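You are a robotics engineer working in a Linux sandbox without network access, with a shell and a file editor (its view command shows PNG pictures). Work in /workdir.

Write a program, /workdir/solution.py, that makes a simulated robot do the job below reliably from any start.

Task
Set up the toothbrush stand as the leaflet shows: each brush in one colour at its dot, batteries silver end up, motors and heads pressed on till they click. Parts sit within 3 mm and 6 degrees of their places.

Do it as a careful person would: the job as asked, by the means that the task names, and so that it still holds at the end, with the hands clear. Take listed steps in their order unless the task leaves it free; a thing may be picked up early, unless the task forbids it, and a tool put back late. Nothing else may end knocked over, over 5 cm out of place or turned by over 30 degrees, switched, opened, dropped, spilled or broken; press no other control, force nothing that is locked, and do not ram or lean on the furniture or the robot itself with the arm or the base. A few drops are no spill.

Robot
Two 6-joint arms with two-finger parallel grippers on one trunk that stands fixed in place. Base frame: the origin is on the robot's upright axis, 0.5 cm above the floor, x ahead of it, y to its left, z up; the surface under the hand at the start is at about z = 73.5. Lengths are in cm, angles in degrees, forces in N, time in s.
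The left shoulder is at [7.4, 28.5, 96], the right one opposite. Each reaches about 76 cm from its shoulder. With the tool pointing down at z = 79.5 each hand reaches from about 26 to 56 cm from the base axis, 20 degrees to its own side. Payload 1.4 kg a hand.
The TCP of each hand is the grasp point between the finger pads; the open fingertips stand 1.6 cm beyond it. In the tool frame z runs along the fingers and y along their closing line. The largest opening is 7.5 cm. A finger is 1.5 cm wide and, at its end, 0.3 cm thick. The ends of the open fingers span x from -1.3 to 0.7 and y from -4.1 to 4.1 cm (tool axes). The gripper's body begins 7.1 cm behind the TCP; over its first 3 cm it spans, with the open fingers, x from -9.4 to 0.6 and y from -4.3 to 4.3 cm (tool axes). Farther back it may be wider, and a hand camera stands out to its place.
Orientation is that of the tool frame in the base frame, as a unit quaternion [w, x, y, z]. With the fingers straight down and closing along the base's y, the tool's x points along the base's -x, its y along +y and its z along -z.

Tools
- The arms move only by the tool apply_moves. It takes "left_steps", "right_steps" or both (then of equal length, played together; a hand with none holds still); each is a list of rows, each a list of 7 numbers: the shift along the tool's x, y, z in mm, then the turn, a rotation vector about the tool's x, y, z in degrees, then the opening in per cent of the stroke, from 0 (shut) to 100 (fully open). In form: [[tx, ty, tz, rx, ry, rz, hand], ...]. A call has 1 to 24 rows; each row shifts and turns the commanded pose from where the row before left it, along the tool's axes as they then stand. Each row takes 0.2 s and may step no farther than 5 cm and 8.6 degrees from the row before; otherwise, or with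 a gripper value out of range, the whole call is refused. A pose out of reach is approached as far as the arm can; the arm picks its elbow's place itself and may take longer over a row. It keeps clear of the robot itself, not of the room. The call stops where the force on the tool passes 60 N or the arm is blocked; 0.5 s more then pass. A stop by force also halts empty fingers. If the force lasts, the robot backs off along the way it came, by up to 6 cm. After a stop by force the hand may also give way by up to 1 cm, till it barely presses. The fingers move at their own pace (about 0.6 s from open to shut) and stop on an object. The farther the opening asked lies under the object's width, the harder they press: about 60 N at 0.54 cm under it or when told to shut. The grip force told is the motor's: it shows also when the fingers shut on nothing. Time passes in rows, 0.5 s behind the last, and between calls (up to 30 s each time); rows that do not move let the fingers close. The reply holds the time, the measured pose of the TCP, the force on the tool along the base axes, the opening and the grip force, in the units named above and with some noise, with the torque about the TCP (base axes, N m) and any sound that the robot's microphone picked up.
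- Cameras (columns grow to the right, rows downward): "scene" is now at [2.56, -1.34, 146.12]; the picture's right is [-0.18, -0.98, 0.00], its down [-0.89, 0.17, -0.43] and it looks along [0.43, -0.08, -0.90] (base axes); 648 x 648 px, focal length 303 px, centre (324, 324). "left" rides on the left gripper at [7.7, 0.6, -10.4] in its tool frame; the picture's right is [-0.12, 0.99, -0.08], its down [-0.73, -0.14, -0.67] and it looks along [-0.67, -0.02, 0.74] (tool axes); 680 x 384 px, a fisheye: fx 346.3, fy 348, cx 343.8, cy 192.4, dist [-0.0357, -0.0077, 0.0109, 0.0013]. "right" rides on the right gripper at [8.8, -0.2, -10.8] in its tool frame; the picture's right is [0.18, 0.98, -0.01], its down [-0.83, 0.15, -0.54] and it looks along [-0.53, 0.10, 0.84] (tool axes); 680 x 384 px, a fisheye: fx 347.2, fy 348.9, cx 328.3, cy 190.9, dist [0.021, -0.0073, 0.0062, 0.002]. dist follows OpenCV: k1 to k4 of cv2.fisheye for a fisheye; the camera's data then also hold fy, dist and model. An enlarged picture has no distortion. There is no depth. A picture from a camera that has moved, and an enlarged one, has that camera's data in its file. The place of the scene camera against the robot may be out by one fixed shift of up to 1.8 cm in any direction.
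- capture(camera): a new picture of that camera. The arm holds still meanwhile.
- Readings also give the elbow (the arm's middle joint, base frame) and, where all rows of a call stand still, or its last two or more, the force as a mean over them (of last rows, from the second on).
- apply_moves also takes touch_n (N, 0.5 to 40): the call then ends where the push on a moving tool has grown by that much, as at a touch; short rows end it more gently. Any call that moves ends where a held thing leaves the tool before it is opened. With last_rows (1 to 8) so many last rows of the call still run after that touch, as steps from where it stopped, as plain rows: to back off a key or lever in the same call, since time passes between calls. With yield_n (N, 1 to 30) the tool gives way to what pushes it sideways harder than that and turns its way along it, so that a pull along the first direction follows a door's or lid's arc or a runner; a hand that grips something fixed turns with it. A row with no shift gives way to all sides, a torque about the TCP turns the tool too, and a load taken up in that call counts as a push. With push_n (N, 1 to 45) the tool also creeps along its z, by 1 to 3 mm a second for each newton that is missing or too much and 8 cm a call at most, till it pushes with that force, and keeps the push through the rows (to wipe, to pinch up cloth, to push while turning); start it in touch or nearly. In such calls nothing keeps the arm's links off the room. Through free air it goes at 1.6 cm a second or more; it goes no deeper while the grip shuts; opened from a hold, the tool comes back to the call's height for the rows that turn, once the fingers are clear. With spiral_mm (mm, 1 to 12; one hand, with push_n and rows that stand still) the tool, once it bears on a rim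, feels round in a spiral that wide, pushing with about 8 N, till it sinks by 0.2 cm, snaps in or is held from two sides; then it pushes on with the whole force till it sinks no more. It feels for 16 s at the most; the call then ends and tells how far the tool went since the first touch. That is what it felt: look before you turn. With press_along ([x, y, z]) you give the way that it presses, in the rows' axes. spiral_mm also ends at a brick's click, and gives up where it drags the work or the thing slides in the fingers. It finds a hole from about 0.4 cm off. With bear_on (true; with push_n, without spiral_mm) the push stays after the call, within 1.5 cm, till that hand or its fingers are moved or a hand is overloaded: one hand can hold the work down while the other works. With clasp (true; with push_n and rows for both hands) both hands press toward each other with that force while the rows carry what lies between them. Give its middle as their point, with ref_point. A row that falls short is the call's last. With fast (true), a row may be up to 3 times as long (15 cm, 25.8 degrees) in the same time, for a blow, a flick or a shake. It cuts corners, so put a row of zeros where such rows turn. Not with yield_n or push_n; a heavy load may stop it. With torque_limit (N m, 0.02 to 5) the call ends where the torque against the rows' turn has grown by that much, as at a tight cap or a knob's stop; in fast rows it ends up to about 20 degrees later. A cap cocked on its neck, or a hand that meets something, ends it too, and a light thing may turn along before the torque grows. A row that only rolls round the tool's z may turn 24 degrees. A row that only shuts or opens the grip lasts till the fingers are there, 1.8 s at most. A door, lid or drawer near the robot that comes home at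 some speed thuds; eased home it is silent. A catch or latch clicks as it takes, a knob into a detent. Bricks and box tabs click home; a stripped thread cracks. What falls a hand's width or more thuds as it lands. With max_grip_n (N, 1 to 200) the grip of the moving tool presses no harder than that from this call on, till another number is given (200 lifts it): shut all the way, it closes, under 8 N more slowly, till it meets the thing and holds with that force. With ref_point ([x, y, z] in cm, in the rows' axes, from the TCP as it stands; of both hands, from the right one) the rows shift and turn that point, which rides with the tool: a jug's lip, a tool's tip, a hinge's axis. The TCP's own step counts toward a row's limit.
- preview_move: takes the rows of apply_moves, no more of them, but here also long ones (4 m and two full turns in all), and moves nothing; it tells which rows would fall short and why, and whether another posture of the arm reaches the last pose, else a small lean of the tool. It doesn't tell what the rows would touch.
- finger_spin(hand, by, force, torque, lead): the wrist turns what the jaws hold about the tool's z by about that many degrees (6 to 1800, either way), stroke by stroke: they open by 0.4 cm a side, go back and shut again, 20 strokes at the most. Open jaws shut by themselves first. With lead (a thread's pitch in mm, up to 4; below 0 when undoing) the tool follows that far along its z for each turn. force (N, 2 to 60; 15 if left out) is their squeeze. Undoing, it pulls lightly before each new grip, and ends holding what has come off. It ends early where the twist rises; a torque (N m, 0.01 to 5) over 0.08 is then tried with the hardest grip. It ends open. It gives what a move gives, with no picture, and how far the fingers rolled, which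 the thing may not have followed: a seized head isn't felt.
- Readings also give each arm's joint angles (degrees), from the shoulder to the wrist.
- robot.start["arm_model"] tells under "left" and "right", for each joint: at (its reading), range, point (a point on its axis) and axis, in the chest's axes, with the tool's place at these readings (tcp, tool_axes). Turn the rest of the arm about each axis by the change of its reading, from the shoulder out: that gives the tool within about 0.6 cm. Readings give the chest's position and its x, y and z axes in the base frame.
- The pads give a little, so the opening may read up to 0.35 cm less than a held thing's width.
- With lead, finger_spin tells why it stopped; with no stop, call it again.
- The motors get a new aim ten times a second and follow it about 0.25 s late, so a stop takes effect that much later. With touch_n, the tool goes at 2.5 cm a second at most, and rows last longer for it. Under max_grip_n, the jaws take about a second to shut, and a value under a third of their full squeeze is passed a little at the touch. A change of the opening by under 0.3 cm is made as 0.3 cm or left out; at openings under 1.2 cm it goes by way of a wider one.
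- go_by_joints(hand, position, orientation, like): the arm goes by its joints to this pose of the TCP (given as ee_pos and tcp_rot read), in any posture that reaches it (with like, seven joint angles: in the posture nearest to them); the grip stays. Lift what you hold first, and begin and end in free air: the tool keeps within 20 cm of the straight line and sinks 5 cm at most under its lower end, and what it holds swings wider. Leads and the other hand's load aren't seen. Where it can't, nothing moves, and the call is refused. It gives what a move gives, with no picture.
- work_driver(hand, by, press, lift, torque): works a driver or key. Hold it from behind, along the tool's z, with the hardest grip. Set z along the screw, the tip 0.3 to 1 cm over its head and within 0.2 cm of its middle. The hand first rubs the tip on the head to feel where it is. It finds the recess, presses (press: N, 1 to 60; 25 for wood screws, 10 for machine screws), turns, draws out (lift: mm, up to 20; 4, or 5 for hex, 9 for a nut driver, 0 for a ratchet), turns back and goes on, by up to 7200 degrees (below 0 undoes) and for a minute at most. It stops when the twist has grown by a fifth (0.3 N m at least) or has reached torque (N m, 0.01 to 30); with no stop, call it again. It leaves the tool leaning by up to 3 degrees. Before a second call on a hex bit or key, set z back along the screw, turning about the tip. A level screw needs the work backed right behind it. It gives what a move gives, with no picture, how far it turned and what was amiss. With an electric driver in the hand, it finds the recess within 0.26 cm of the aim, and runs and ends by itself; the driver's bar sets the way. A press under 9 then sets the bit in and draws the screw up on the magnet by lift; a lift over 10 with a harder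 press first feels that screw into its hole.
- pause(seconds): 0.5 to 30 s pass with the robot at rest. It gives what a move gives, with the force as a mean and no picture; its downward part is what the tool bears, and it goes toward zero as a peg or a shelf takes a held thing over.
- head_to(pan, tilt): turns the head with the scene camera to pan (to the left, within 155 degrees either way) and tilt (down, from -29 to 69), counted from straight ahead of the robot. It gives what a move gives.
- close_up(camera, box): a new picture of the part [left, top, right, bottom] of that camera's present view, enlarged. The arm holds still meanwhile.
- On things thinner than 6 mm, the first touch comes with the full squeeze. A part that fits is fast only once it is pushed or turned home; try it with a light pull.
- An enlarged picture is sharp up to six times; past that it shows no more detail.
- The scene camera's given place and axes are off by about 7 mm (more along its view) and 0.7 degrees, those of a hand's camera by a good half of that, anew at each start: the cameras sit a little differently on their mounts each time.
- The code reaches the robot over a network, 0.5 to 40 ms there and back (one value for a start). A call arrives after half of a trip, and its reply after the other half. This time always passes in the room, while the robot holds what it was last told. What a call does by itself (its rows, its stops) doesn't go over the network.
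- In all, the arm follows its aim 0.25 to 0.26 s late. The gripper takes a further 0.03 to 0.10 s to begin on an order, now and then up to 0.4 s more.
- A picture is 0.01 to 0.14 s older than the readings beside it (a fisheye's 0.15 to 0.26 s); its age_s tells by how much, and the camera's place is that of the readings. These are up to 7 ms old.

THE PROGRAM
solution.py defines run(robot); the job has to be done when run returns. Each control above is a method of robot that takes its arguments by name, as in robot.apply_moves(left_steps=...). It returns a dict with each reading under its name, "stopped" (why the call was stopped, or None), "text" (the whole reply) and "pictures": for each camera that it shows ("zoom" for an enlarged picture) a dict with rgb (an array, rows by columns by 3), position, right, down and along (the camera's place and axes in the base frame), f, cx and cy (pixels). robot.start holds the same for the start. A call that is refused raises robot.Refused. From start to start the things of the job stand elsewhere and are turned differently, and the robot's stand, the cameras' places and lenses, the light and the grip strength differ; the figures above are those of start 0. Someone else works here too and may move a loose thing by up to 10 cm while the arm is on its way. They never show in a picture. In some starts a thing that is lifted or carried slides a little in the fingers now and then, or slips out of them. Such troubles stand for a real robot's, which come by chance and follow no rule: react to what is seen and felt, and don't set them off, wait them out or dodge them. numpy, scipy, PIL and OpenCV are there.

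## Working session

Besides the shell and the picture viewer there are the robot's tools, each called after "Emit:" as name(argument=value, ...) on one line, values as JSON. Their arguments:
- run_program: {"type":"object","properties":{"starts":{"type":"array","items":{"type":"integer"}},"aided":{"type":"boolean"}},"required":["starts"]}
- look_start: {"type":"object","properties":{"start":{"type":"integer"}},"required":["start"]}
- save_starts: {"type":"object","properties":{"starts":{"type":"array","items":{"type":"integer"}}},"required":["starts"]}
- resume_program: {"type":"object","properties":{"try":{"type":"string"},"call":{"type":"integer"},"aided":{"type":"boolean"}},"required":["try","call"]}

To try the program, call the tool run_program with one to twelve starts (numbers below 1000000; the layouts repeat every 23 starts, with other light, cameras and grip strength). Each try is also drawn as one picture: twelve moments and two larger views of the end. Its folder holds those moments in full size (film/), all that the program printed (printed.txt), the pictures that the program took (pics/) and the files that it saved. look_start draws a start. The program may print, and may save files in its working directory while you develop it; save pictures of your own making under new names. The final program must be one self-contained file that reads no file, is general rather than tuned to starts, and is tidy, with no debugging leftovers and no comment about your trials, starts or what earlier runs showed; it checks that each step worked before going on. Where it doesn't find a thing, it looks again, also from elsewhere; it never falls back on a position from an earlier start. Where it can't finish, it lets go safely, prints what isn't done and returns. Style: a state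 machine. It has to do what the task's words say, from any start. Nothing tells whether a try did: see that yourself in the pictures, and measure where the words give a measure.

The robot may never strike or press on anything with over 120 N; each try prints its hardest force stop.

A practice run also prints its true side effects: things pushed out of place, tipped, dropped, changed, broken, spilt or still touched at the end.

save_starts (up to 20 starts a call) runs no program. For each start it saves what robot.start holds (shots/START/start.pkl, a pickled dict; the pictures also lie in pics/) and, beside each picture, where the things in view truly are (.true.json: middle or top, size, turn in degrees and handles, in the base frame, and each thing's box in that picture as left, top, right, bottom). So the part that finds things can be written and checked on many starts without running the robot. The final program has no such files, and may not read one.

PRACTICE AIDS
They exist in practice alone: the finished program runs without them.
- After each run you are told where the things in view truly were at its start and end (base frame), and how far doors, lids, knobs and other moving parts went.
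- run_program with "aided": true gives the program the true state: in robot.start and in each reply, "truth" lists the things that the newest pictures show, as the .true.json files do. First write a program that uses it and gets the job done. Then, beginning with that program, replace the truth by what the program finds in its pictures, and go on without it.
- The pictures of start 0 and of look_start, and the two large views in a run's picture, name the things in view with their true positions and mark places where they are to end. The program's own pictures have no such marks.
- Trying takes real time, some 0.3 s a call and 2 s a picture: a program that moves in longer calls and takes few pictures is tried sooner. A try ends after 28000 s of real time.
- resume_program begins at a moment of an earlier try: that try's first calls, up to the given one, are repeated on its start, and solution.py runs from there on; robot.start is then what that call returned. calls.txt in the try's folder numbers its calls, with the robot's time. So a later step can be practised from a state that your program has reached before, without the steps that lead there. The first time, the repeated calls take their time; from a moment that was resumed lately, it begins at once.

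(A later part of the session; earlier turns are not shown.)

```bash
cd /workdir && cat src/d_arm.py
```

```text
# -------------------------------------------------------------------- arms

FULL_OPENING = 7.5
CLICKS = {"click", "snap"}
REST = (26, 32, 97, -80, 15)    # x, y, z, course and lean of the left hand; the right one mirrors it
STIFFNESS = np.array([80, 80, 80, 12, 10, 10]) * 100.0    # N cm per radian
FRICTION = np.array([0.55, 1.0, 0.7, 0.6, 0.75, 0.65]) * DEG
# The errors of an arm, six to a row: joint offsets, sag, play, the tool's seat, the arm's footing.
ERROR_MEAN = np.ravel([[0, 0.28, -0.18, 0.5, 0, 0], [0.03, 0.08, 0.27, 0.56, 0.09, 0.07],
                       [-0.18, -0.06, -0.02, -0.06, -0.09, -0.06], [0.1, 0, 0, 0, 0, 0], [0, 0, 0, 0, -1, 0]])
ERROR_SIZE = np.ravel([[0.4, 0.3, 0.45, 2.2, 2.0, 2.5], [0.03, 0.1, 0.15, 0.3, 0.07, 0.06],
                       [0.03] * 6, [0.06, 0.06, 0.08, 0.2, 0.2, 0.2], [0.45, 0.35, 0.2, 0.35, 0.35, 0.05]])


class Trouble(Exception):
    """A step didn't go as it should."""


class Arm:
    """One arm with its gripper and camera. Poses are true ones unless they are called read or aimed."""

    def __init__(self, robot, side):
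        self.robot, self.side, self.reply = robot, side, robot.start
        self.outward = 1 if side == "left" else -1
        self.kin = Kinematics(robot.start["arm_model"][side], np.array(robot.start["chest position"]))
        self.ends = self.kin.low.copy(), self.kin.high.copy()
        self.reading = self.aim = self.kin.read(robot.start, side)
        self.lens = robot.start["pictures"][side]
        self.mount = inv(self.reading) @ camera_pose(self.lens)
        self.mount_fix = np.eye(4)
        self.set_errors(ERROR_MEAN)
        self.lag = np.array([-FRICTION, FRICTION])
        self.breakaway = np.full((2, 6), 1.2 * DEG)
        self.slack = np.zeros(6)
        self.gap = FULL_OPENING
        self.held = self.hold = self.other = None
        self.heard, self.adrift = set(), True
        self.rest = self.side_posture(*REST)

    def side_posture(self, x, y, z, course, lean):
        return self.kin.inverse(frame(leaning(self.outward * course * DEG, lean * DEG), [x, self.outward * y, z]))[0]

    # The motors' readings against the truth.

    def error_terms(self, q, slack):
        """What each joint error adds to each joint, for read joints (..., 6) and the way that they last turned."""
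        shoulder, elbow, pitch, wrist = self.kin.chain(q)
        hand = (self.kin.forward(q) @ [-4.4, 0, -9, 1])[..., :3]
        plane = about(2, q[..., 0]) @ about(1, q[..., 1:4].sum(-1))
        masses = [((shoulder + elbow) / 2, 1.3), ((elbow + pitch) / 2, 1.0), ((pitch + 3 * wrist) / 4, 0.85), (hand, 0.7)]
        terms = np.zeros(q.shape + (18,))
        terms[..., :6] = np.eye(6)
        for i, at in enumerate((shoulder, elbow, pitch, wrist)):
            moment = sum(0.098 * m * np.cross(UP, p - at) for p, m in masses[i:])
            terms[..., i + 1, 6 + i] = (moment * plane[..., 0 if i == 3 else 1]).sum(-1)
        terms[..., 3, 10], terms[..., 4, 11] = np.tanh(terms[..., 3, 8] / 0.08), np.tanh(terms[..., 4, 9] / 0.08)
        terms[..., 12:] = np.eye(6) * slack
        return terms * DEG

    def model(self, q, slack):
        return self.footing @ self.kin.forward(q + self.error_terms(q, slack) @ self.errors[:18]) @ self.seat

    def joints_for(self, T):
        """The joints that are read when the tool truly is at T."""
        true = q = self.kin.inverse(inv(self.footing) @ T @ inv(self.seat @ self.local))[0]
        for _ in range(3):
            q = true - self.error_terms(q, self.slack) @ self.errors[:18]
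        return q

    def set_errors(self, errors):
        self.errors, self.local = errors, np.eye(4)
        self.seat = frame(rot(errors[21:24] * DEG), errors[18:21])
        self.footing = frame(rot(errors[27:] * DEG), self.kin.base + errors[24:27]) @ frame(p=-self.kin.base)
        offset = self.error_terms(self.joints, 0.0) @ errors[:18]
        self.kin.low, self.kin.high = self.ends[0] + np.maximum(offset, 0), self.ends[1] + np.minimum(offset, 0)

    def relocate(self, pose):
        """Takes a pose that was seen as the tool's true one, and reckons on from there."""
        self.local = inv(self.model(self.joints, self.slack)) @ pose
        if self.held:
            self.held.pose = pose @ self.hold

    @property
    def joints(self):
        return self.kin.inverse(self.reading)[0]

    @property
    def strain(self):
        return self.kin.inverse(self.aim)[0] - self.joints

    @property
    def pose(self):
        return self.model(self.joints, self.slack) @ self.local

    @property
    def posture(self):
        return self.kin.inverse(self.pose)[0]

    @property
    def opening(self):
        return self.reply[self.side + "_opening"]

    @property
    def heard_click(self):
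        return bool(self.heard & CLICKS)

    @property
    def force(self):
        return np.array(self.reply.get(self.side + "_mean force", self.reply[self.side + "_wrist_force"]))

    # Moves.

    def note(self, reply):
        """Takes in a move's reply. Where the robot cut the move short, its aim is no longer the one that was sent."""
        self.reply, self.reading = reply, self.kin.read(reply, self.side)
        self.heard.update(re.findall(r"\w+", " ".join(re.findall(r"^heard:(.*)", reply["text"], re.M))))
        if self.held:
            self.held.pose = self.pose @ self.hold
        if reply["stopped"]:
            for arm in (self, self.other):
                arm.reading = arm.aim = arm.kin.read(reply, arm.side)
                arm.adrift = True
            raise Trouble(reply["stopped"])
        pressed = -self.kin.jacobian(self.joints)[:3].T @ self.force / STIFFNESS * (self.force[2] > 8)
        pressed = np.clip(self.strain, np.minimum(pressed, 0), np.maximum(pressed, 0))
        astray = (np.abs(self.strain - pressed) > np.radians([5, 6, 7, 7, 7, 7]) + 0.006 * max(self.force[2], 0)).any()
        if "out of reach" in reply["text"] or astray:
            log('astray', self.strain / DEG, pressed / DEG, self.force)  #DBG
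            self.aim, self.adrift = self.kin.forward(self.joints + pressed), True
            raise Trouble("the arm fell short")

    def play(self, aims, still=2, **options):
        """Aims the motors at each set of joints in turn, a row apiece, and then rests for some rows."""
        rows, aim, hand = [], self.aim, 100 * self.gap / FULL_OPENING
        for q in aims:
            goal = self.kin.forward(np.clip(q, self.ends[0] + [0, 0, 2 * DEG, 0, 0, 0], self.ends[1]))
            d = difference(goal, aim)
            for left in range(max(1, math.ceil(max(norm(d[:3]) / 4.9, norm(d[3:]) / (8.5 * DEG)))), 0, -1):
                step = inv(aim) @ between(aim, goal, 1 / left)
                rows.append([*(step[:3, 3] * 10), *(rotvec(step[:3, :3]) / DEG), hand])
                aim = aim @ step
            aim = goal
        rows += [[0, 0, 0, 0, 0, 0, hand]] * still
        for i in range(0, len(rows), 24):
            for row in np.array(rows[i:i + 24]):
                self.aim = self.aim @ frame(rot(row[3:6] * DEG), row[:3] / 10)
            steps = {self.side + "_steps": np.array(rows[i:i + 24], float).tolist()}
            self.note(self.robot.apply_moves(**steps, **options))

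    def give(self, q, point):
        """How far the aim has to run ahead of each joint, for each newton that a point of the tool presses down with."""
        return -self.kin.jacobian(q, point)[2] / STIFFNESS

    def lead(self, way):
        """How far the aim has to run ahead of joints that turn this way, to overcome their friction."""
        return np.where(way > 0, self.lag[1], self.lag[0])

    def learn_lag(self, travel):
        """Takes the lag of the joints that have just come far enough to show it."""
        for j in np.flatnonzero(np.abs(travel) > 1.2 * DEG):
            lag = self.lag[int(travel[j] > 0)]
            lag[j] += 0.4 * (np.clip(self.strain[j], *sorted(np.sign(travel[j]) * FRICTION[j] * np.array([-0.3, 2.2]))) - lag[j])

    def follow(self, postures, pace=1.0, still=2, **options):
        """Goes through true postures, easing in and out, with the aim running ahead of the friction."""
        bends = np.vstack([self.joints, self.joints_for(self.kin.forward(np.array(postures)))])
        path = np.vstack([np.linspace(a, b, 8) for a, b in zip(bends, bends[1:])])
        T = self.kin.forward(path)
        shift = np.linalg.norm(np.diff(T[:, :3, 3], axis=0), axis=1)
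        turn = np.linalg.norm(np.diff(T[:, :3, :3], axis=0), axis=(1, 2)) / math.sqrt(2)
        effort = np.r_[0, np.cumsum(np.maximum(shift / 3.5, turn / (7 * DEG)) / pace + 1e-9)]
        count = math.ceil(effort[-1] + 2.4)
        speed = np.minimum(np.minimum(np.arange(1, count + 1) / 2.5, np.arange(count, 0, -1) / 4.5), 1)
        ticks = np.r_[0, np.cumsum(speed)] / speed.sum() * effort[-1]
        q = np.stack([np.interp(ticks, effort, path[:, j]) for j in range(6)], 1)
        q[1:] = self.kin.bent(q[1:], (7 + 9 * pace ** 2) * DEG)
        aims, ahead, run = [], self.strain, np.zeros(6)
        for before, after in zip(q, q[1:]):
            step = after - before
            run = np.where(step * run < 0, step, run + step)
            ahead = np.where(np.abs(run) > 0.08 * DEG, self.lead(run), ahead)
            aims.append(after + ahead)
        self.slack = np.where(np.abs(run) > 0.3 * DEG, np.sign(run), self.slack)
        self.play(aims, still, **options)
        if still > 2:
            self.learn_lag(run)

    def line(self, T, pace=1.0, still=2, **options):
        start = self.pose
        count = math.ceil(norm(T[:3, 3] - start[:3, 3]) / 1.5 + 1e-6)
        poses = np.array([between(start, T, (i + 1) / count) for i in range(count)])
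        self.follow(self.kin.inverse(poses)[0], pace, still, **options)

    def pulse(self, steps):
        """Turns joints by small steps. A joint that is eased along sticks and jumps; a short pulse moves it finely."""
        start, ways = self.joints, ((steps > 0).astype(int), range(6))
        rest = start + self.lag.mean(0)
        kick = np.sign(steps) * (self.breakaway[ways] + np.minimum(np.abs(steps), 0.6 * DEG))
        self.play([rest + steps + kick, rest + steps], 0)
        got = self.joints - start
        short = np.clip(np.sign(steps) * (steps - got), -0.3 * DEG, 0.3 * DEG)
        self.breakaway[ways] = np.clip(self.breakaway[ways] + 0.8 * short, 0.3 * DEG, 2.8 * DEG)
        self.slack = np.where(np.abs(got) > 0.15 * DEG, np.sign(got), self.slack)

    def landing(self, point, target):
        """For a point of the tool that a turn of the shoulder takes to the target's height: that turn,
        by how much the point then misses the target, and how each joint moves its landing place."""
        at = apply(self.pose, point)
        J = self.kin.jacobian(self.posture, at)[:3]
        turn = (target[2] - at[2]) / J[2, 1]
        return turn, (at + turn * J[:, 1] - target)[:2], J[:2] - np.outer(J[:2, 1], J[2] / J[2, 1])

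    def poise(self, point, target, within):
        """Trims the arm until the shoulder alone would take a point of the tool onto the target."""
        for attempt in range(8):
            _, miss, effect = self.landing(point, target)
            if norm(miss) < within and (attempt or np.abs(self.strain - self.lag.mean(0)).max() < 0.5 * DEG):
                break
            used, steps = [3 if norm(effect[:, 3]) > 8 else 2, 4], np.zeros(6)
            steps[used] = np.clip(np.linalg.lstsq(effect[:, used], -miss, rcond=0.05)[0], -1.2 * DEG, 1.2 * DEG)
            self.pulse(steps * (np.abs(steps) * np.linalg.norm(effect, axis=0) > 0.5 * within))
        log('poise', attempt, used if attempt else '', self.landing(point, target)[1], apply(self.pose, point)[2] - target[2], 'fold', (self.joints[2] - self.kin.bend) / DEG)  #DBG

    def dip(self, point, target, within=0.2):
        """Takes a point of the tool to the target's height by the shoulder alone, which makes for a true arc.
        Tells whether it got there."""
        def short():
            return abs(apply(self.pose, point)[2] - target[2])

        for _ in range(4):
            if short() < within:
                break
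            turn, shoulder = np.clip(self.landing(point, target)[0], -6 * DEG, 6 * DEG), np.eye(6)[1]
            lead = max(self.lead(turn)[1], self.strain[1], key=lambda ahead: ahead * turn)
            start, before = self.joints, short()
            rest = start + np.where(shoulder, lead, self.lag.mean(0))
            self.slack = np.where(shoulder, np.sign(turn), self.slack)
            self.play([rest + s * turn * shoulder for s in np.linspace(0, 1, 2 + int(abs(turn) / (0.5 * DEG)))], 1)
            log('dipped', apply(self.pose, point) - target, self.strain[1] / DEG, (self.joints - start)[1:4] / DEG)  #DBG
            if abs(self.joints[1] - start[1]) > 0.25 * DEG and abs(short() - before) < 0.05:
                break   # the point bears on something, and the wrist gives way
        return short() < within

    def grip(self, gap, squeeze=None):
        """Opens or shuts the fingers to a gap in cm."""
        self.gap = float(np.clip(gap, 0, FULL_OPENING))
        q = self.joints  #DBG
        self.play([], 2, **({} if squeeze is None else {"max_grip_n": squeeze}))
        if np.abs(self.joints - q).max() > 0.1 * DEG: log('creep', gap, (self.joints - q) / DEG, self.strain / DEG)  #DBG

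    def anchor(self):
        """Gives the robot the aim outright, so that the rows from here on start from a known pose."""
        if self.kin.angles(self.reply, self.side)[2] < self.kin.bend:   # the elbow has gone over to the wrong side
            self.aim = self.kin.forward(self.kin.bent(self.joints, 26 * DEG))
        x, y, z, w = Rotation.from_matrix(self.aim[:3, :3]).as_quat().tolist()
        try:
            self.note(self.robot.go_by_joints(hand=self.side, position=self.aim[:3, 3].tolist(), orientation=[w, x, y, z],
                                              like=self.kin.as_read(self.kin.inverse(self.aim)[0])))
            self.adrift = False
        except self.robot.Refused:
            log('anchor refused')  #DBG
            self.adrift = True

    # Pictures.

    def look(self, point=None, size=14.0):
        """The camera's whole view, or an enlarged one that spans size (cm) around a point."""
        if point is None:
            picture = self.robot.capture(camera=self.side)["pictures"][self.side]
            self.reading = camera_pose(picture) @ inv(self.mount)
        else:
            whole = View(self.lens, self.pose @ self.mount_fix @ self.mount)
            half = int(np.clip(size / 2 / whole.pixel_size(point), 56, whole.size.min() / 2))
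            u, v = np.clip(whole.project(point), half, whole.size - half).astype(int).tolist()
            box = [u - half, v - half, u + half, v + half]
            picture = self.robot.close_up(camera=self.side, box=box)["pictures"]["zoom"]
        snap(self, picture)  #DBG
        return HandView(picture, self, point)

    def body(self, pose=None):
        """The arm as a camera sees it."""
        pose = self.pose if pose is None else pose
        q = self.kin.inverse(pose)[0]
        shoulder, elbow, pitch, wrist = self.kin.chain(q)
        ends = [(self.kin.base - 5 * UP, shoulder, 6), (shoulder, elbow, 5), (elbow, pitch, 5),
                (pitch, apply(pose, [-4.4, 0, -12]), 4), (wrist, self.yaw_motor(q), 4.2)]
        links = [rod(apply(inv(pose), a), apply(inv(pose), b), r) for a, b, r in ends]
        return Body(finger_shapes(self.opening) + palm_shapes(self.opening) + links, pose)

    def yaw_motor(self, q):
        return self.kin.chain(q)[3] - 6.0 * (about(2, q[..., 0]) @ about(1, q[..., 1:4].sum(-1)))[..., 0]

    def balls(self, q, opening, load=None):
        """Centres (n, m, 3) and radii (m) of balls that fill the arm in true postures q, with a load's points."""
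        hand = np.vstack([hand_balls(opening), np.r_[self.mount[:3, 3] + [0.5, 0, -0.9], 2.1]])
        if load is not None:
            hand = np.vstack([hand, np.c_[load, np.zeros(len(load))]])
        shoulder, elbow, pitch, _ = self.kin.chain(q)
        links = [self.yaw_motor(q), (shoulder + 2 * elbow) / 3] + [elbow + s * (pitch - elbow) for s in np.linspace(0, 1, 5)]
        centres = np.concatenate([apply_each(self.kin.forward(q), hand[:, :3]), np.stack(links, 1)], 1)
        return centres, np.r_[hand[:, 3], np.full(len(links), 4.3)]


class HandView(View):
    """A picture from a hand, with the state of the arm that took it."""

    def __init__(self, picture, arm, focus=None):
        self.arm, self.joints, self.slack, self.own, self.focus = arm, arm.joints, arm.slack, arm.body(), focus
        self.mount = inv(arm.reading) @ camera_pose(picture)
        super().__init__(picture, arm.pose @ self.in_tool)
        self.robot = [*TRUNK, arm.other.body()]
        self.error = 0.04      # how well (cm) it is placed against the spot on the stand that it looks at
        self.n = DBG['n']  #DBG

    @property
    def in_tool(self):
        return self.arm.mount_fix @ self.mount

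    @property
    def tool(self):
        return self.pose @ inv(self.in_tool)

    @property
    def screens(self):
        self.own.pose = self.tool
        return [self.own, *self.robot]

    def remodel(self):
        self.pose = self.arm.model(self.joints, self.slack) @ self.in_tool
```

```bash
cd /workdir && cat src/k_job.py | head -330
```

```text
# ----------------------------------------------------------------- the job

SWEEP = ((38, 9, 97, -58, 15), (40, 8, 101, -30, 22), (40, 8, 96, 60, 20), (28, 18, 101, 0, 5), (30, 30, 98, -10, 3),
         (40, 28, 98, 40, 22), (40, 28, 96, 75, 20), (40, 28, 96, 105, 20), REST)

# Where a part that met the rim is tried next: so far the way that sight is least sure, and so far across.
FEELING = ((0, 0), (0, 0), (0.1, 0), (-0.1, 0), (0.25, 0), (-0.25, 0), (0.05, 0.1), (-0.05, -0.1))
OVERSHOOT = 0.28        # the share of a small step that the play in the joints adds to it
MOST_TROUBLES = 30
MOST_LEGS = 20          # with one part
MOST_DARING = 4
HARDEST_PRESS = 54
LIGHT_GRIP = 6          # till a head is lifted; a firm one would wedge it against the holder
HAND_ROOM = 12          # no wall is closer than this to a part as it is laid out


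def outlooks(arm, point, reaches, leans, asides=(0,), tilt=28):
    """True postures from which the hand's camera has the point in the open part of its view."""
    course, lean, reach, aside = (g.ravel() for g in np.meshgrid(np.arange(-180, 180, 15), leans, reaches, asides))
    R = leaning(course * DEG, lean * DEG)
    ray = (about(1, -tilt * DEG) @ about(0, aside * DEG))[..., 2]
    T = frame(R, point - (R @ (arm.mount[:3, 3] + reach[:, None] * ray)[..., None])[..., 0])
    q, room = arm.kin.inverse(T)
    return q[(room > 6 * DEG) & (np.abs(q[:, 0]) < 100 * DEG)]


class State(Enum):
    SURVEY = auto()
    CALIBRATE = auto()
    FIND = auto()
    CHOOSE = auto()
    SEARCH = auto()
    APPROACH = auto()
    GRASP = auto()
    CARRY = auto()
    SET_DOWN = auto()
    ALIGN = auto()
    INSERT = auto()
    TURN = auto()
    PRESS = auto()
    RELEASE = auto()
    CHECK = auto()
    RECOVER = auto()
    INSPECT = auto()
    FINISH = auto()
    DONE = auto()


class Job:
    """The state machine: each state is a method that returns the next state."""

    def __init__(self, robot):
        self.robot, self.state = robot, State.SURVEY
        self.arms = [Arm(robot, side) for side in ("left", "right")]
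        self.arms[0].other, self.arms[1].other = self.arms[::-1]
        self.views, self.world, self.leg = [], None, None
        self.troubles = self.inspections = 0
        self.busy = False       # whether a leg is under way
        self.lookers = []       # the working hand, and the other one while it watches

    def run(self):
        while self.state is not State.DONE:
            trace(self)  #DBG
            try:
                self.state = getattr(self, self.state.name.lower())()
            except (Trouble, self.robot.Refused) as trouble:
                print(f"{self.state.name.lower()}: {trouble}")
                log('TROUBLE', trouble)  #DBG
                self.troubles += 1
                self.state = State.RECOVER if self.troubles < MOST_TROUBLES + 4 else State.FINISH

    # What the states share.

    def travel(self, arm, goals, space=None):
        """Takes an arm to the first of some postures that it finds a free way to. Tells whether there was one."""
        for goal in goals[:6]:
            if np.abs(goal - arm.posture).max() < 1.5 * DEG:
                return True
            path = (space or self.world.space(arm.other)).route(arm, goal)
            if path is not None:
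                arm.follow(path, 0.8 if arm.held else 1.0, 3)
                if arm.adrift or goal is arm.rest:
                    arm.anchor()
                return True
        return False

    def park(self, arm, space=None):
        if not self.travel(arm, [arm.rest], space):
            self.travel(arm.other, [arm.other.rest], space)
            self.travel(arm, [arm.rest], space)

    def hover(self, arm, T, height):
        """Takes an arm to about that height over a pose, with the elbow bent if it can."""
        goals = [self.above(arm, T, h) for h in (height, height + 3, height - 0.7, height - 1.5)]
        goals.sort(key=lambda q: -min(q[2] - arm.kin.bend, 18 * DEG))
        if not self.travel(arm, goals):
            self.park(arm.other)
            if not self.travel(arm, goals):
                self.leg.part.failures.append(T)
                raise Trouble("there is no free way for the arm")

    def above(self, arm, T, height):
        """The posture as nearly that far above a pose as the arm can rise."""
        q, room = arm.kin.inverse(raised(T, np.linspace(height, 0, 12)))
        return q[np.argmax(room > min(2.5 * DEG, room.max() - 1e-6))]

    def lower_load(self, arm):
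        """Takes a held part straight down, as far as there is room."""
        if arm.held:
            q = arm.kin.inverse(raised(arm.pose, -np.arange(0, 40, 0.3)))[0]
            room = self.world.space(arm.other).clearance(arm, q, arm.opening, apply(arm.hold, arm.held.skin()))
            arm.follow(q[:1 + np.argmax(room < 0)], 0.3)

    def let_go(self, arm):
        if arm.held:
            arm.held.state, arm.held = "loose", None
            arm.grip(arm.opening + 1.5)

    def bodies(self, but=None):
        return [self.world.stand, *self.world.standing(but), *self.world.leaflet]

    def sight(self, arm, point, size, reach, but=None):
        """Lets a hand look at a point and take its bearings from the stand, and from the parts on it but one.
        Returns the view if that showed it."""
        world, view, socket = self.world, arm.look(point, size), but.socket if but else self.leg.socket
        if socket is None:
            view.error = view.error if arm is self.leg.arm else 0.3
            return view
        mounted = [p for p in world.standing(but) if p.state != "loose"]
        others = [p for p in world.parts if p.state != "missing"]
        given = view.pose
        share = track_stand(view, world.stand, mounted, [p for p in others if p not in mounted], reach)
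        pushed = arm.model(view.joints, view.slack) @ inv(view.tool) @ world.stand.pose
        moved = norm(difference(pushed, world.stand.pose) * [1, 1, 0, 0, 0, 15]) > 2.5
        if moved and share > 0.68:
            world.move_stand(pushed)
            arm.local = arm.other.local = np.eye(4)
            raise Trouble("the stand has been moved")
        if moved or not share:
            view.pose, view.error = given, 0.3
        bases = [p for p in world.column(socket) if p is not but and p.kind is not BATTERY]
        if bases and reach < 1:
            track_base(view, bases[-1], [world.stand, *others])
        show([view], [world.stand, *mounted], others)  #DBG
        arm.relocate(view.tool)
        return view if view.error < 0.3 or reach < 1 else None

    def post_watch(self, arm, probes, screens, postures=()):
        """Sends a hand to where it sees some points from another side than the other hand, which goes through postures."""
        space, point = self.world.space(arm.other), probes.mean(0)
        for posture in postures:
            space.arm(arm.other, posture)
        T = arm.other.kin.forward(postures[0]) if postures else arm.other.pose
        q = outlooks(arm, point, (24, 32, 42, 54, 68), range(-10, 71, 16), (-25, 0, 25))
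        q = q[space.clearance(arm, q, arm.gap) > 2.5]
        lines = (arm.kin.forward(q) @ arm.mount)[:, :3, 3] - point
        away, screens = np.linalg.norm(lines, axis=1), [arm.other.body(T), *screens]
        seen = np.mean([cast(screens, probe, unit(point + lines - probe))[0] > away for probe in probes], axis=0)
        across = np.abs(np.cross(unit(lines), unit((point - (T @ arm.other.mount)[:3, 3]) * [1, 1, 0]))[:, 2])
        merit = seen ** 2 * (across + 0.2) / (1 + away / 80) - 0.03 * np.abs(q - arm.posture).sum(1)
        merit += 0.3 * bool(self.leg.pecks) * np.minimum(np.abs(q - arm.posture).sum(1), 1)
        if self.travel(arm, q[np.argsort(-merit)], space) and self.sight(arm, point - 3 * UP, 30, 1.5):
            self.lookers.append(arm)
        if len(q): i = merit.argmax(); log('watch', len(self.lookers), seen[i], across[i], away[i])  #DBG

    def widest_gap(self, arm, T, width):
        """The opening that leaves the fingers the most room, on their way down to a pose, from all things."""
        space = self.world.space(arm.other, but=self.leg.part)
        q = np.array([self.above(arm, T, h) for h in (0, 1.5, 3, HOVER)])
        gaps = np.minimum(width + np.arange(0.8, 3.3, 0.4), FULL_OPENING)
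        rooms = []
        for gap in gaps:
            solids, floor = space.clearances(arm, q, gap)
            rooms.append(min((gap - width) / 2, solids.min() + 0.05 * gap, 3 * floor.min() + 0.4) + 0.01 * gap)
        return gaps[np.argmax(rooms)]

    def home_pose(self):
        return frame(self.leg.goal[:3, :3], self.world.home(self.leg.part, self.leg.socket)[:3, 3])

    def mouth(self):
        return self.home_pose()[:3, 3] + self.leg.part.scale * self.leg.part.kind.entry * UP

    def can_press(self, T):
        return self.leg.part.kind.tight and wrist_lever(self.leg.arm, T, self.leg.goal[:3, 3]) < LONGEST_LEVER

    def watch_held(self):
        """Sees how the part sits in the fingers, together with its place if that is on the stand."""
        leg = self.leg
        arm, part = leg.arm, leg.part
        views = [self.sight(a, part.point(0.25 * part.kind.length * UP), max(part.kind.length + 4, 11), 0.3) for a in self.lookers]
        if arm.opening < 0.3 or not track_held(views, leg.pinch, self.bodies(part)):
            raise Trouble(f"the {part} isn't in the fingers as it should be")
        spread = np.linalg.inv(sum(trust(view, part.pose[:3, 3]) for view in views))
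        leg.unsure = np.r_[np.linalg.eigh(spread[:2, :2])[1][:, 1], 0]

    def try_anew(self, state):
        self.leg.pecks += 1
        if self.leg.pecks == len(FEELING):
            raise Trouble(f"the {self.leg.part} doesn't go in")
        return state

    def judge(self, part, spin):
        """Sets and returns the state of a part at its place by what the hands see; it may be turned by spin."""
        world, kind, home = self.world, part.kind, self.world.home(part, part.socket)
        views = [self.sight(arm, apply(home, 0.4 * kind.length * UP), kind.length + 9, 0.6, part) for arm in self.lookers]
        share = track_placed(views, part, home, self.bodies(part))
        off = world.off_home(part)
        askew = norm(off[3:5]) > 7 * DEG or off[2] > kind.tight + 0.6
        if (part.clicked or part.state == "home") and (share < 0.6 or askew and part.clicked):
            part.state, part.pose = "home", home
        elif share < 0.5:
            raise part.lost()
        elif askew:
            part.state, part.socket = "loose", None
        elif abs(off[5]) > spin or kind.tight and not part.clicked and (part.presses < 2 or off[2] > 0.15):
            part.state = "placed"
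        else:
            part.state, part.pose = "home", home
        return part.state

    def plan(self, part):
        """The next leg for a part, or None."""
        if part.state == "missing" or part.legs >= MOST_LEGS or self.troubles >= MOST_TROUBLES:
            return None
        planner = Planner(self.world, part, self.arms, self.leg)
        return planner.amend() if part.state == "placed" else planner.homeward()

    def clear_way(self, part):
        """A leg that takes away a neighbour which keeps the hands from a part, or None."""
        loose = [p for p in self.world.standing(part) if p.state == "loose"] if part.state == "loose" else []
        for neighbour in sorted(loose, key=lambda p: norm(p.middle - part.middle))[:3]:
            neighbour.state = "missing"
            helps = self.plan(part)
            neighbour.state = "loose"
            leg = helps and Planner(self.world, neighbour, self.arms, self.leg).aside(part.middle)
            if leg:
                return leg
        return None

    def count_parts(self, views):
        world = self.world
        wanted = [p for p in world.parts if p.state == "missing"]
        census(views, wanted, world.standing(), world.stand, world.leaflet, [arm.kin.base for arm in self.arms])
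        world.holder += [p.middle for p in wanted if p.kind is HEAD and p.state == "loose" and p.upright]

    # The states.

    def survey(self):
        """Each hand in turn photographs its half of the table from a safe height."""
        self.views = []
        for arm in self.arms:
            arm.follow([arm.rest])
            arm.anchor()
        for arm in self.arms:
            for spot in SWEEP:
                arm.follow([arm.side_posture(*spot)], still=3)
                self.views.append(arm.look())
            fix_mount(arm, self.views[-len(SWEEP):])
        return State.CALIBRATE

    def calibrate(self):
        """Finds the stand, and learns from views of it how far each arm is from where it reads."""
        stand = max((find_stand(v) for v in self.views), key=lambda found: found[0])[1]
        if stand is None:
            raise Trouble("the stand isn't to be seen")
        calibration = Calibration(self.arms, stand)
        for reach in (45, 20):
            calibration.sightings.clear()
            for view in self.views:
                view.remodel()
                calibration.add(view, reach)
            calibration.solve()
        for arm in self.arms:
            space = Space(TABLE + 15, arm.other)
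            space.box(frame(p=[63, 0, TABLE]), (22, 200, 30))
            for y in (-60, 60):
                space.box(frame(p=[30, y, TABLE]), (100, 20, 80))
            q = outlooks(arm, stand.point(3 * UP), (26, 32, 38, 46, 56), range(-20, 56, 12), (-25, 0, 25))
            q = q[space.clearance(arm, q, FULL_OPENING) > 2.5]
            for _ in range(3):
                used = [s[1] for s in calibration.sightings if s[0] is arm] + [arm.joints]
                novelty = np.linalg.norm((q[:, None] - used) * [2, 1.5, 1, 1, 1, 0.6], axis=2).min(1)
                with contextlib.suppress(Trouble):
                    if self.travel(arm, q[np.argsort(-novelty)], space):
                        calibration.add(arm.look(stand.point(3 * UP), 36), 30)
            self.park(arm, space)
        calibration.solve()
        self.world = World(stand)
        return State.FIND

    def find(self):
        """Finds the leaflet and the parts in the pictures of the survey."""
        world = self.world
        for view in self.views:
            view.remodel()
        world.leaflet = find_leaflet(self.views, world.stand)
        self.count_parts(self.views)
        marks = np.array([*(p.middle for p in world.standing()), *world.stand.point(corners(30, 9.5, 0))])
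        world.marks = marks[:, :2]
        world.widen(marks, HAND_ROOM)
        for arm in self.arms:
            sweep, radii = arm.balls(np.array([arm.side_posture(*spot) for spot in SWEEP]), FULL_OPENING)
            for centres in sweep:
                world.widen(centres, radii + FAR)
        checkpoint(self, True)  #DBG
        self.views = []
        return State.CHOOSE

    def choose(self):
        """Plans the next leg, in the leaflet's order."""
        self.busy, parts = False, self.world.parts
        held = next((p for p in parts if p.state == "held"), None)
        for arm in self.arms:
            if "pop" in arm.heard and not held:
                arm.heard.remove("pop")
                self.world.doubt_clicks()
        todo = next(filter(None, ([p for p in parts if p.kind in step and p.state != "home"] for step in STEPS)), [])
        todo.sort(key=lambda p: (len(p.failures) // 2, not (self.leg and p is self.leg.part)))
        if self.world.stand_lost:
            return State.SEARCH
        if held:
            leg = self.leg.pecks < len(FEELING) and self.plan(held) or Planner(self.world, held, self.arms, self.leg).aside()
        elif not todo:
            return State.INSPECT
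        elif any(p.state == "missing" and not p.sought for p in parts):
            return State.SEARCH
        else:
            leg = next(filter(None, itertools.chain(map(self.plan, todo), map(self.clear_way, todo))), None)
```

```bash
cd /workdir && cat src/k_job.py | tail -n +331
```

```text
        if not leg and any(p.state == "missing" and p.sought < 3 for p in todo):
            return State.SEARCH
        if not leg:
            self.world.daring += 1
            return State.CHOOSE if self.world.daring <= MOST_DARING else State.FINISH
        self.leg, self.busy = leg, True
        leg.part.legs += 1
        log('leg', leg.part, leg.arm.side, 'cost', leg.cost, 'g', math.atan2(-leg.grasp[2, 0], -leg.grasp[2, 2]) / DEG, leg.pinch[2], 'skew', leg.skew, leg.socket, leg.goal[:3, 3])  #DBG
        return State.CARRY if held else State.APPROACH

    def search(self):
        """Looks for the missing things: where they were last seen, and then all over the table."""
        world, views, chance = self.world, [], np.random.default_rng(self.troubles)
        missing = [p for p in world.parts if p.state == "missing"]
        last = [world.stand.pose[:2, 3]] * 2 * world.stand_lost + [p.middle[:2] for p in missing if p.pose is not None]
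        grid = [np.array(spot) + chance.uniform(-5, 5, 2) for spot in itertools.product((20, 42, 64), range(-50, 51, 25))]
        grid.sort(key=lambda spot: min(norm(spot - p) for p in last or [world.stand.pose[:2, 3]]))
        for part in missing:
            part.sought += 1
        for spot in 2 * last + grid:
            arm, point = self.arms[int(spot[1] < 0)], np.r_[spot, world.table]
            arm = arm.other if arm.held else arm
            self.park(arm.other)
            space = world.space(arm.other)
            q = outlooks(arm, point, (30, 36, 44, 54), range(-20, 45, 12), (-20, 0, 20), 32)
            solids, floor = space.clearances(arm, q, FULL_OPENING)
            lines = (arm.kin.forward(q) @ arm.mount)[:, :3, 3] - point
            novelty = np.linalg.norm(lines[:, None] + point - [point, *(v.eye for v in views)], axis=2).min(1)
            merit = (np.minimum(novelty, 18) + 15 * unit(lines)[:, 2] - 0.3 * np.linalg.norm(lines, axis=1)
                     + chance.uniform(0, 2 * max([p.sought for p in missing] + [1]), len(q)))
            order = [i for i in np.argsort(-merit) if solids[i] > 2.5 and floor[i] > TALLEST + 1]
            if self.travel(arm, q[order], space):
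                arm.grip(FULL_OPENING)
                arm.local = np.eye(4)
                views.append(arm.look())
                if world.stand_lost:
                    world.refind_stand(views[-1])
                if len(views) > 1:
                    self.count_parts(views)
            if not world.stand_lost and all(p.state != "missing" for p in missing):
                break
        world.stand_lost = False
        return State.CHOOSE

    def approach(self):
        """Takes the hand over the part, and sees that it is still there."""
        leg = self.leg
        arm, part, before = leg.arm, leg.part, leg.part.pose
        self.park(arm.other)
        self.lookers = [arm]
        if part.state == "loose":
            arm.local = np.eye(4)
        arm.gap = self.widest_gap(arm, leg.start, leg.span)
        self.hover(arm, leg.start, HOVER + 2)
        if part.state == "placed":
            self.sight(arm, part.pose[:3, 3], 24, 1.0)
            if part.clicked and self.judge(part, 3.5 * DEG) != "placed":
                return State.CHOOSE
        elif not track_loose(arm.look(part.middle, part.kind.length + 6), part, self.bodies(part)):
            raise part.lost()
        moved = difference(part.pose, before)
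        return State.CHOOSE if norm(moved[:3]) > 1.2 or norm(moved[3:]) > 12 * DEG else State.GRASP

    def grasp(self):
        """Lowers the open fingers around the part, centres them by sight and shuts them."""
        leg = self.leg
        arm, part = leg.arm, leg.part
        grip = apply(leg.grasp, leg.pinch)
        arm.gap = self.widest_gap(arm, leg.start, leg.span)
        arm.follow([self.above(arm, leg.start, h) for h in (HOVER, 3.5, 2, 0.7)], 0.35, 3)
        for attempt in range(4):
            arm.poise(leg.pinch, apply(part.pose, grip), 0.12)
            arm.dip(leg.pinch, apply(part.pose, grip), 0.25)
            if part.state == "placed":
                self.sight(arm, part.middle, part.kind.length + 4, 0.4)
            elif not track_loose(arm.look(part.middle, part.kind.length + 4), part, self.bodies(part), 0.9):
                raise part.lost()
            miss = apply(inv(arm.pose) @ part.pose, grip) - leg.pinch
            log('grasp miss', miss, 'gap', arm.gap)  #DBG
            if np.abs(miss).max() < 0.28 + 0.05 * attempt:
                break
        else:
            raise Trouble(f"the fingers don't get around the {part}")
        arm.poise(leg.pinch, apply(part.pose, grip), 0.1)
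        arm.grip(leg.span + 0.6)
        arm.grip(0, LIGHT_GRIP if part.kind is HEAD else part.kind.squeeze)
        log('closed', arm.opening, leg.width, arm.reply[arm.side + '_grip_force'])  #DBG
        if not max(leg.width - 0.7, 0.15) < arm.opening < leg.width + 0.35:
            raise Trouble(f"the fingers didn't get the {part}")
        planned, seen = inv(leg.grasp), inv(arm.pose) @ part.pose
        R = turn_onto(planned[:3, 2], seen[:3, 2] * [1, 0, 1]) @ planned[:3, :3]
        arm.held, arm.hold = part, frame(R, apply(seen, grip) * [1, 0, 1] - R @ grip)
        arm.heard -= CLICKS
        if part.state == "loose":
            part.state = "held"
            arm.follow([self.above(arm, arm.pose, h) for h in (1.5, 3)], 0.5, 0)
        if part.kind is HEAD:
            arm.grip(0, part.kind.squeeze)
            log('squeezed', arm.opening, arm.reply[arm.side + '_grip_force'])  #DBG
        return State.CARRY if part.state == "held" else State.TURN

    def carry(self):
        """Takes the part over its place, and sees how it sits in the fingers."""
        leg = self.leg
        arm, part, before = leg.arm, leg.part, leg.arm.hold
        self.lookers = [arm]
        self.hover(arm, leg.goal @ inv(arm.hold), 3.0 if leg.socket is None else part.kind.entry - part.kind.drop + 3.0)
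        if leg.socket is None:
            arm.local = arm.other.local = np.eye(4)
        elif not self.sight(arm, leg.goal[:3, 3], 30, 1.2):
            self.world.stand_lost = True
            raise Trouble("the stand isn't where it was")
        postures = [self.above(arm, leg.goal @ inv(arm.hold), height) for height in (0, HOVER + 3)]
        if leg.socket is not None and self.can_press(leg.goal @ inv(arm.hold)):
            postures += [postures[0] + force * arm.give(postures[0], leg.goal[:3, 3]) for force in (30, 60)]
        point = leg.goal[:3, 3] + 3 * UP if leg.socket is None else self.mouth()
        self.post_watch(arm.other, point + corners(1.2, 1.2, 1.6) + 0.1 * UP,
                        [b for b in self.bodies() if b not in self.world.column(leg.socket)], postures)
        self.watch_held()
        slip = difference(arm.hold, before)
        fold = arm.joints_for(frame(leg.goal[:3, :3], point) @ inv(arm.hold))[2] - arm.kin.bend
        if norm(slip[3:]) > 8 * DEG or norm(slip[:3]) > 0.15 and fold < 16 * DEG and leg.socket is not None:
            return State.CHOOSE
        return State.SET_DOWN if leg.socket is None else State.ALIGN

    def set_down(self):
        arm = self.leg.arm
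        arm.line(shifted(self.leg.goal, 1.5 * UP) @ inv(arm.hold), 0.5, 0)
        arm.line(shifted(self.leg.goal, -0.8 * UP) @ inv(arm.hold), 0.15)
        log('set down', difference(arm.held.pose, self.leg.goal) / np.repeat([1, DEG], 3))  #DBG
        return State.RELEASE

    def align(self):
        """Poises the part's foot just over the mouth of its place, by sight."""
        leg = self.leg
        arm, mouth = leg.arm, self.mouth()
        q = arm.kin.inverse(frame(leg.goal[:3, :3], mouth) @ inv(arm.hold))[0]
        q[1] += 0.8 / arm.kin.jacobian(q, mouth)[2, 1]
        arm.line(arm.kin.forward(q), 0.25, 3)
        away = leg.unsure * np.sign(leg.unsure @ [1, 0.1, 0])
        feel = np.dot(FEELING[leg.pecks], [away, np.cross(UP, away)])
        miss = np.zeros(2)
        for attempt in range(5):
            if leg.part.pose[2, 3] < mouth[2] + 0.3:
                arm.dip(arm.hold[:3, 3], mouth + 0.7 * UP, 0.3)
            arm.poise(arm.hold[:3, 3], mouth + feel + np.r_[OVERSHOOT * miss, 0], 0.04)
            self.watch_held()
            miss = arm.landing(arm.hold[:3, 3], mouth + feel)[1]
            log('poised', miss, leg.part.pose[2, 3] - mouth[2], 'tilt', leg.part.axis[:2] / DEG)  #DBG
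            if norm(miss) < 0.055 + 0.015 * attempt:
                break
        return State.INSERT if norm(miss) < 0.3 else self.try_anew(State.CARRY)

    def insert(self):
        """Lowers the part into its place, or lifts it again if it meets the rim."""
        leg = self.leg
        arm, part, kind = leg.arm, leg.part, leg.part.kind
        for _ in range(3):
            free = arm.dip(arm.hold[:3, 3], self.mouth() - min(0.7, kind.entry - kind.tight + 0.15) * UP, 0.25)
            self.watch_held()
            off = part.pose[:3, 3] - self.mouth()
            log('seen at', off, free)  #DBG
            if off[2] < -0.22 or not free:
                break
        if off[2] > -0.22 or norm(off[:2]) > 0.5:
            arm.dip(arm.hold[:3, 3], self.mouth() + 0.7 * UP, 0.3)
            return self.try_anew(State.CARRY if leg.pecks % 3 == 1 or norm(off[:2]) > 0.5 else State.ALIGN)
        end = shifted(self.home_pose(), (part.scale * kind.drop or kind.tight - 0.45) * UP)
        if part.pose[2, 3] > end[2, 3] + (0.2 if free else 0.7):
            arm.line(end @ inv(arm.hold), 0.15)
        log('sunk', part.pose[:3, 3] - self.home_pose()[:3, 3], 'tilt', part.axis[:2] / DEG, arm.force)  #DBG
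        return State.PRESS if self.can_press(arm.pose) else State.RELEASE

    def turn(self):
        """Turns a part that is at its place until it faces as the leaflet shows."""
        arm, part = self.leg.arm, self.leg.part
        for _ in range(3 if part.kind.period else 0):
            self.watch_held()
            spin = self.world.off_home(part)[5]
            log('spin', spin / DEG)  #DBG
            if abs(spin) < 2 * DEG:
                break
            arm.line(nudged(part.pose, np.r_[0, 0, 0, -spin * UP]) @ inv(arm.hold), 0.3, 3)
        return State.PRESS if part.kind.tight and not part.clicked else State.RELEASE

    def press(self):
        """Presses the part straight down, harder and harder, till it clicks."""
        arm, part = self.leg.arm, self.leg.part
        part.state, part.socket, per_newton = "placed", self.leg.socket, arm.give(arm.posture, part.pose[:3, 3])
        rest, start = arm.joints + arm.lead(per_newton) * [0, 1, 1, 0, 0, 0], part.pose
        for force in range(4, HARDEST_PRESS + 12, 4):
            arm.play([rest + f * per_newton for f in (force - 2, force)], 1)
            gone = part.pose[:3, 3] - start[:3, 3]
            log('press', force, difference(part.pose, start) / np.repeat([1, DEG], 3), arm.force, arm.opening)  #DBG
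            if arm.heard_click or arm.force[2] > HARDEST_PRESS - 2 or norm(gone) > part.kind.tight + 1.5 + 0.03 * force:
                break
        part.presses += 1
        return State.RELEASE

    def release(self):
        """Eases the arm, opens the fingers and lifts them clear."""
        leg = self.leg
        arm, part, strain = leg.arm, leg.part, leg.arm.strain
        part.clicked, arm.held = part.clicked or arm.heard_click, None
        part.state, part.socket = "loose" if leg.socket is None else "placed", leg.socket
        for share in (0.25, 0) if np.abs(strain).max() > 4 * DEG else (0,):
            arm.play([arm.joints + s * arm.strain for s in np.linspace(1, share, 5)[1:]], 1)
        if leg.socket is None:
            arm.grip(leg.width + 0.4)   # a part that wobbles comes to rest between the fingers
        arm.grip(self.widest_gap(arm, arm.pose, leg.width))
        arm.follow([self.above(arm, arm.pose, h) for h in np.linspace(1, HOVER + 1, 5)], 0.4, 3)
        return State.CHECK

    def check(self):
        """Sees where the part has come to rest."""
        leg = self.leg
        arm, part = leg.arm, leg.part
        if leg.socket is None:
            part.pose = shifted(leg.goal, (part.pose - leg.goal)[:3, 3] * [1, 1, 0])
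            if not track_loose(arm.look(part.middle, part.kind.length + 6), part, self.bodies(part)):
                raise part.lost()
            return State.CHOOSE
        self.judge(part, 3.5 * DEG)
        if part.state == "loose" or part.state == "placed" and (part.presses or not part.kind.tight):
            raise Trouble(f"the {part} isn't home yet")
        self.world.daring = 0
        return State.CHOOSE

    def recover(self):
        """Frees the hands after a trouble, and notes what was being tried."""
        for arm in self.arms:
            if arm.adrift:
                arm.anchor()
        if self.world is None:
            return State.SURVEY if self.troubles < 5 else State.FINISH
        if self.busy:
            leg = self.leg
            arm, part = leg.arm, leg.part
            part.failures.append(arm.pose)
            arm.play([], 5)
            dropped = arm.held and arm.opening < 0.15 + 0.3 * leg.width
            over_place = leg.socket is not None and norm((part.pose - leg.goal)[:2, 3]) < 2
            if arm.held and (part.state == "placed" or dropped and over_place):
                return State.RELEASE
            if dropped:
                part.lost()
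            if part.state != "held" and (arm.held or not arm.gap):
                arm.held = None
                arm.grip(arm.opening + 1.5)
            arm.follow([self.above(arm, arm.pose, h) for h in (1.5, 3, HOVER)], 0.4)
            arm.anchor()
        return State.CHOOSE

    def inspect(self):
        """Looks once more at the parts on top, since work on one may have upset its neighbour."""
        parts = [p for p in self.world.parts if p.kind in (HEAD, TUBE, BEAKER)]
        self.inspections, self.lookers = self.inspections + 1, []
        self.park(self.leg.arm)
        for arm in (self.leg.arm.other, self.leg.arm):
            self.post_watch(arm, np.array([p.point((p.kind.length + 0.3) * UP) for p in parts]), self.bodies())
        for part in parts if self.lookers else ():
            self.judge(part, 4.5 * DEG)
        return State.FINISH if self.inspections > 2 or all(p.state == "home" for p in parts) else State.CHOOSE

    def finish(self):
        """Lets go of anything that is still held, takes the hands away and reports."""
        for step, arm in itertools.product((self.lower_load, self.let_go, self.park), self.arms if self.world else ()):
            with contextlib.suppress(Trouble, self.robot.Refused):
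                step(arm)
        left = [str(p) for p in self.world.parts if p.state != "home"] if self.world else ["everything"]
        print("Not done: " + ", ".join(left) if left else "The stand is set up.")
        return State.DONE


def run(robot):
    return debug_run(robot)  #DBG
    Job(robot).run()
```

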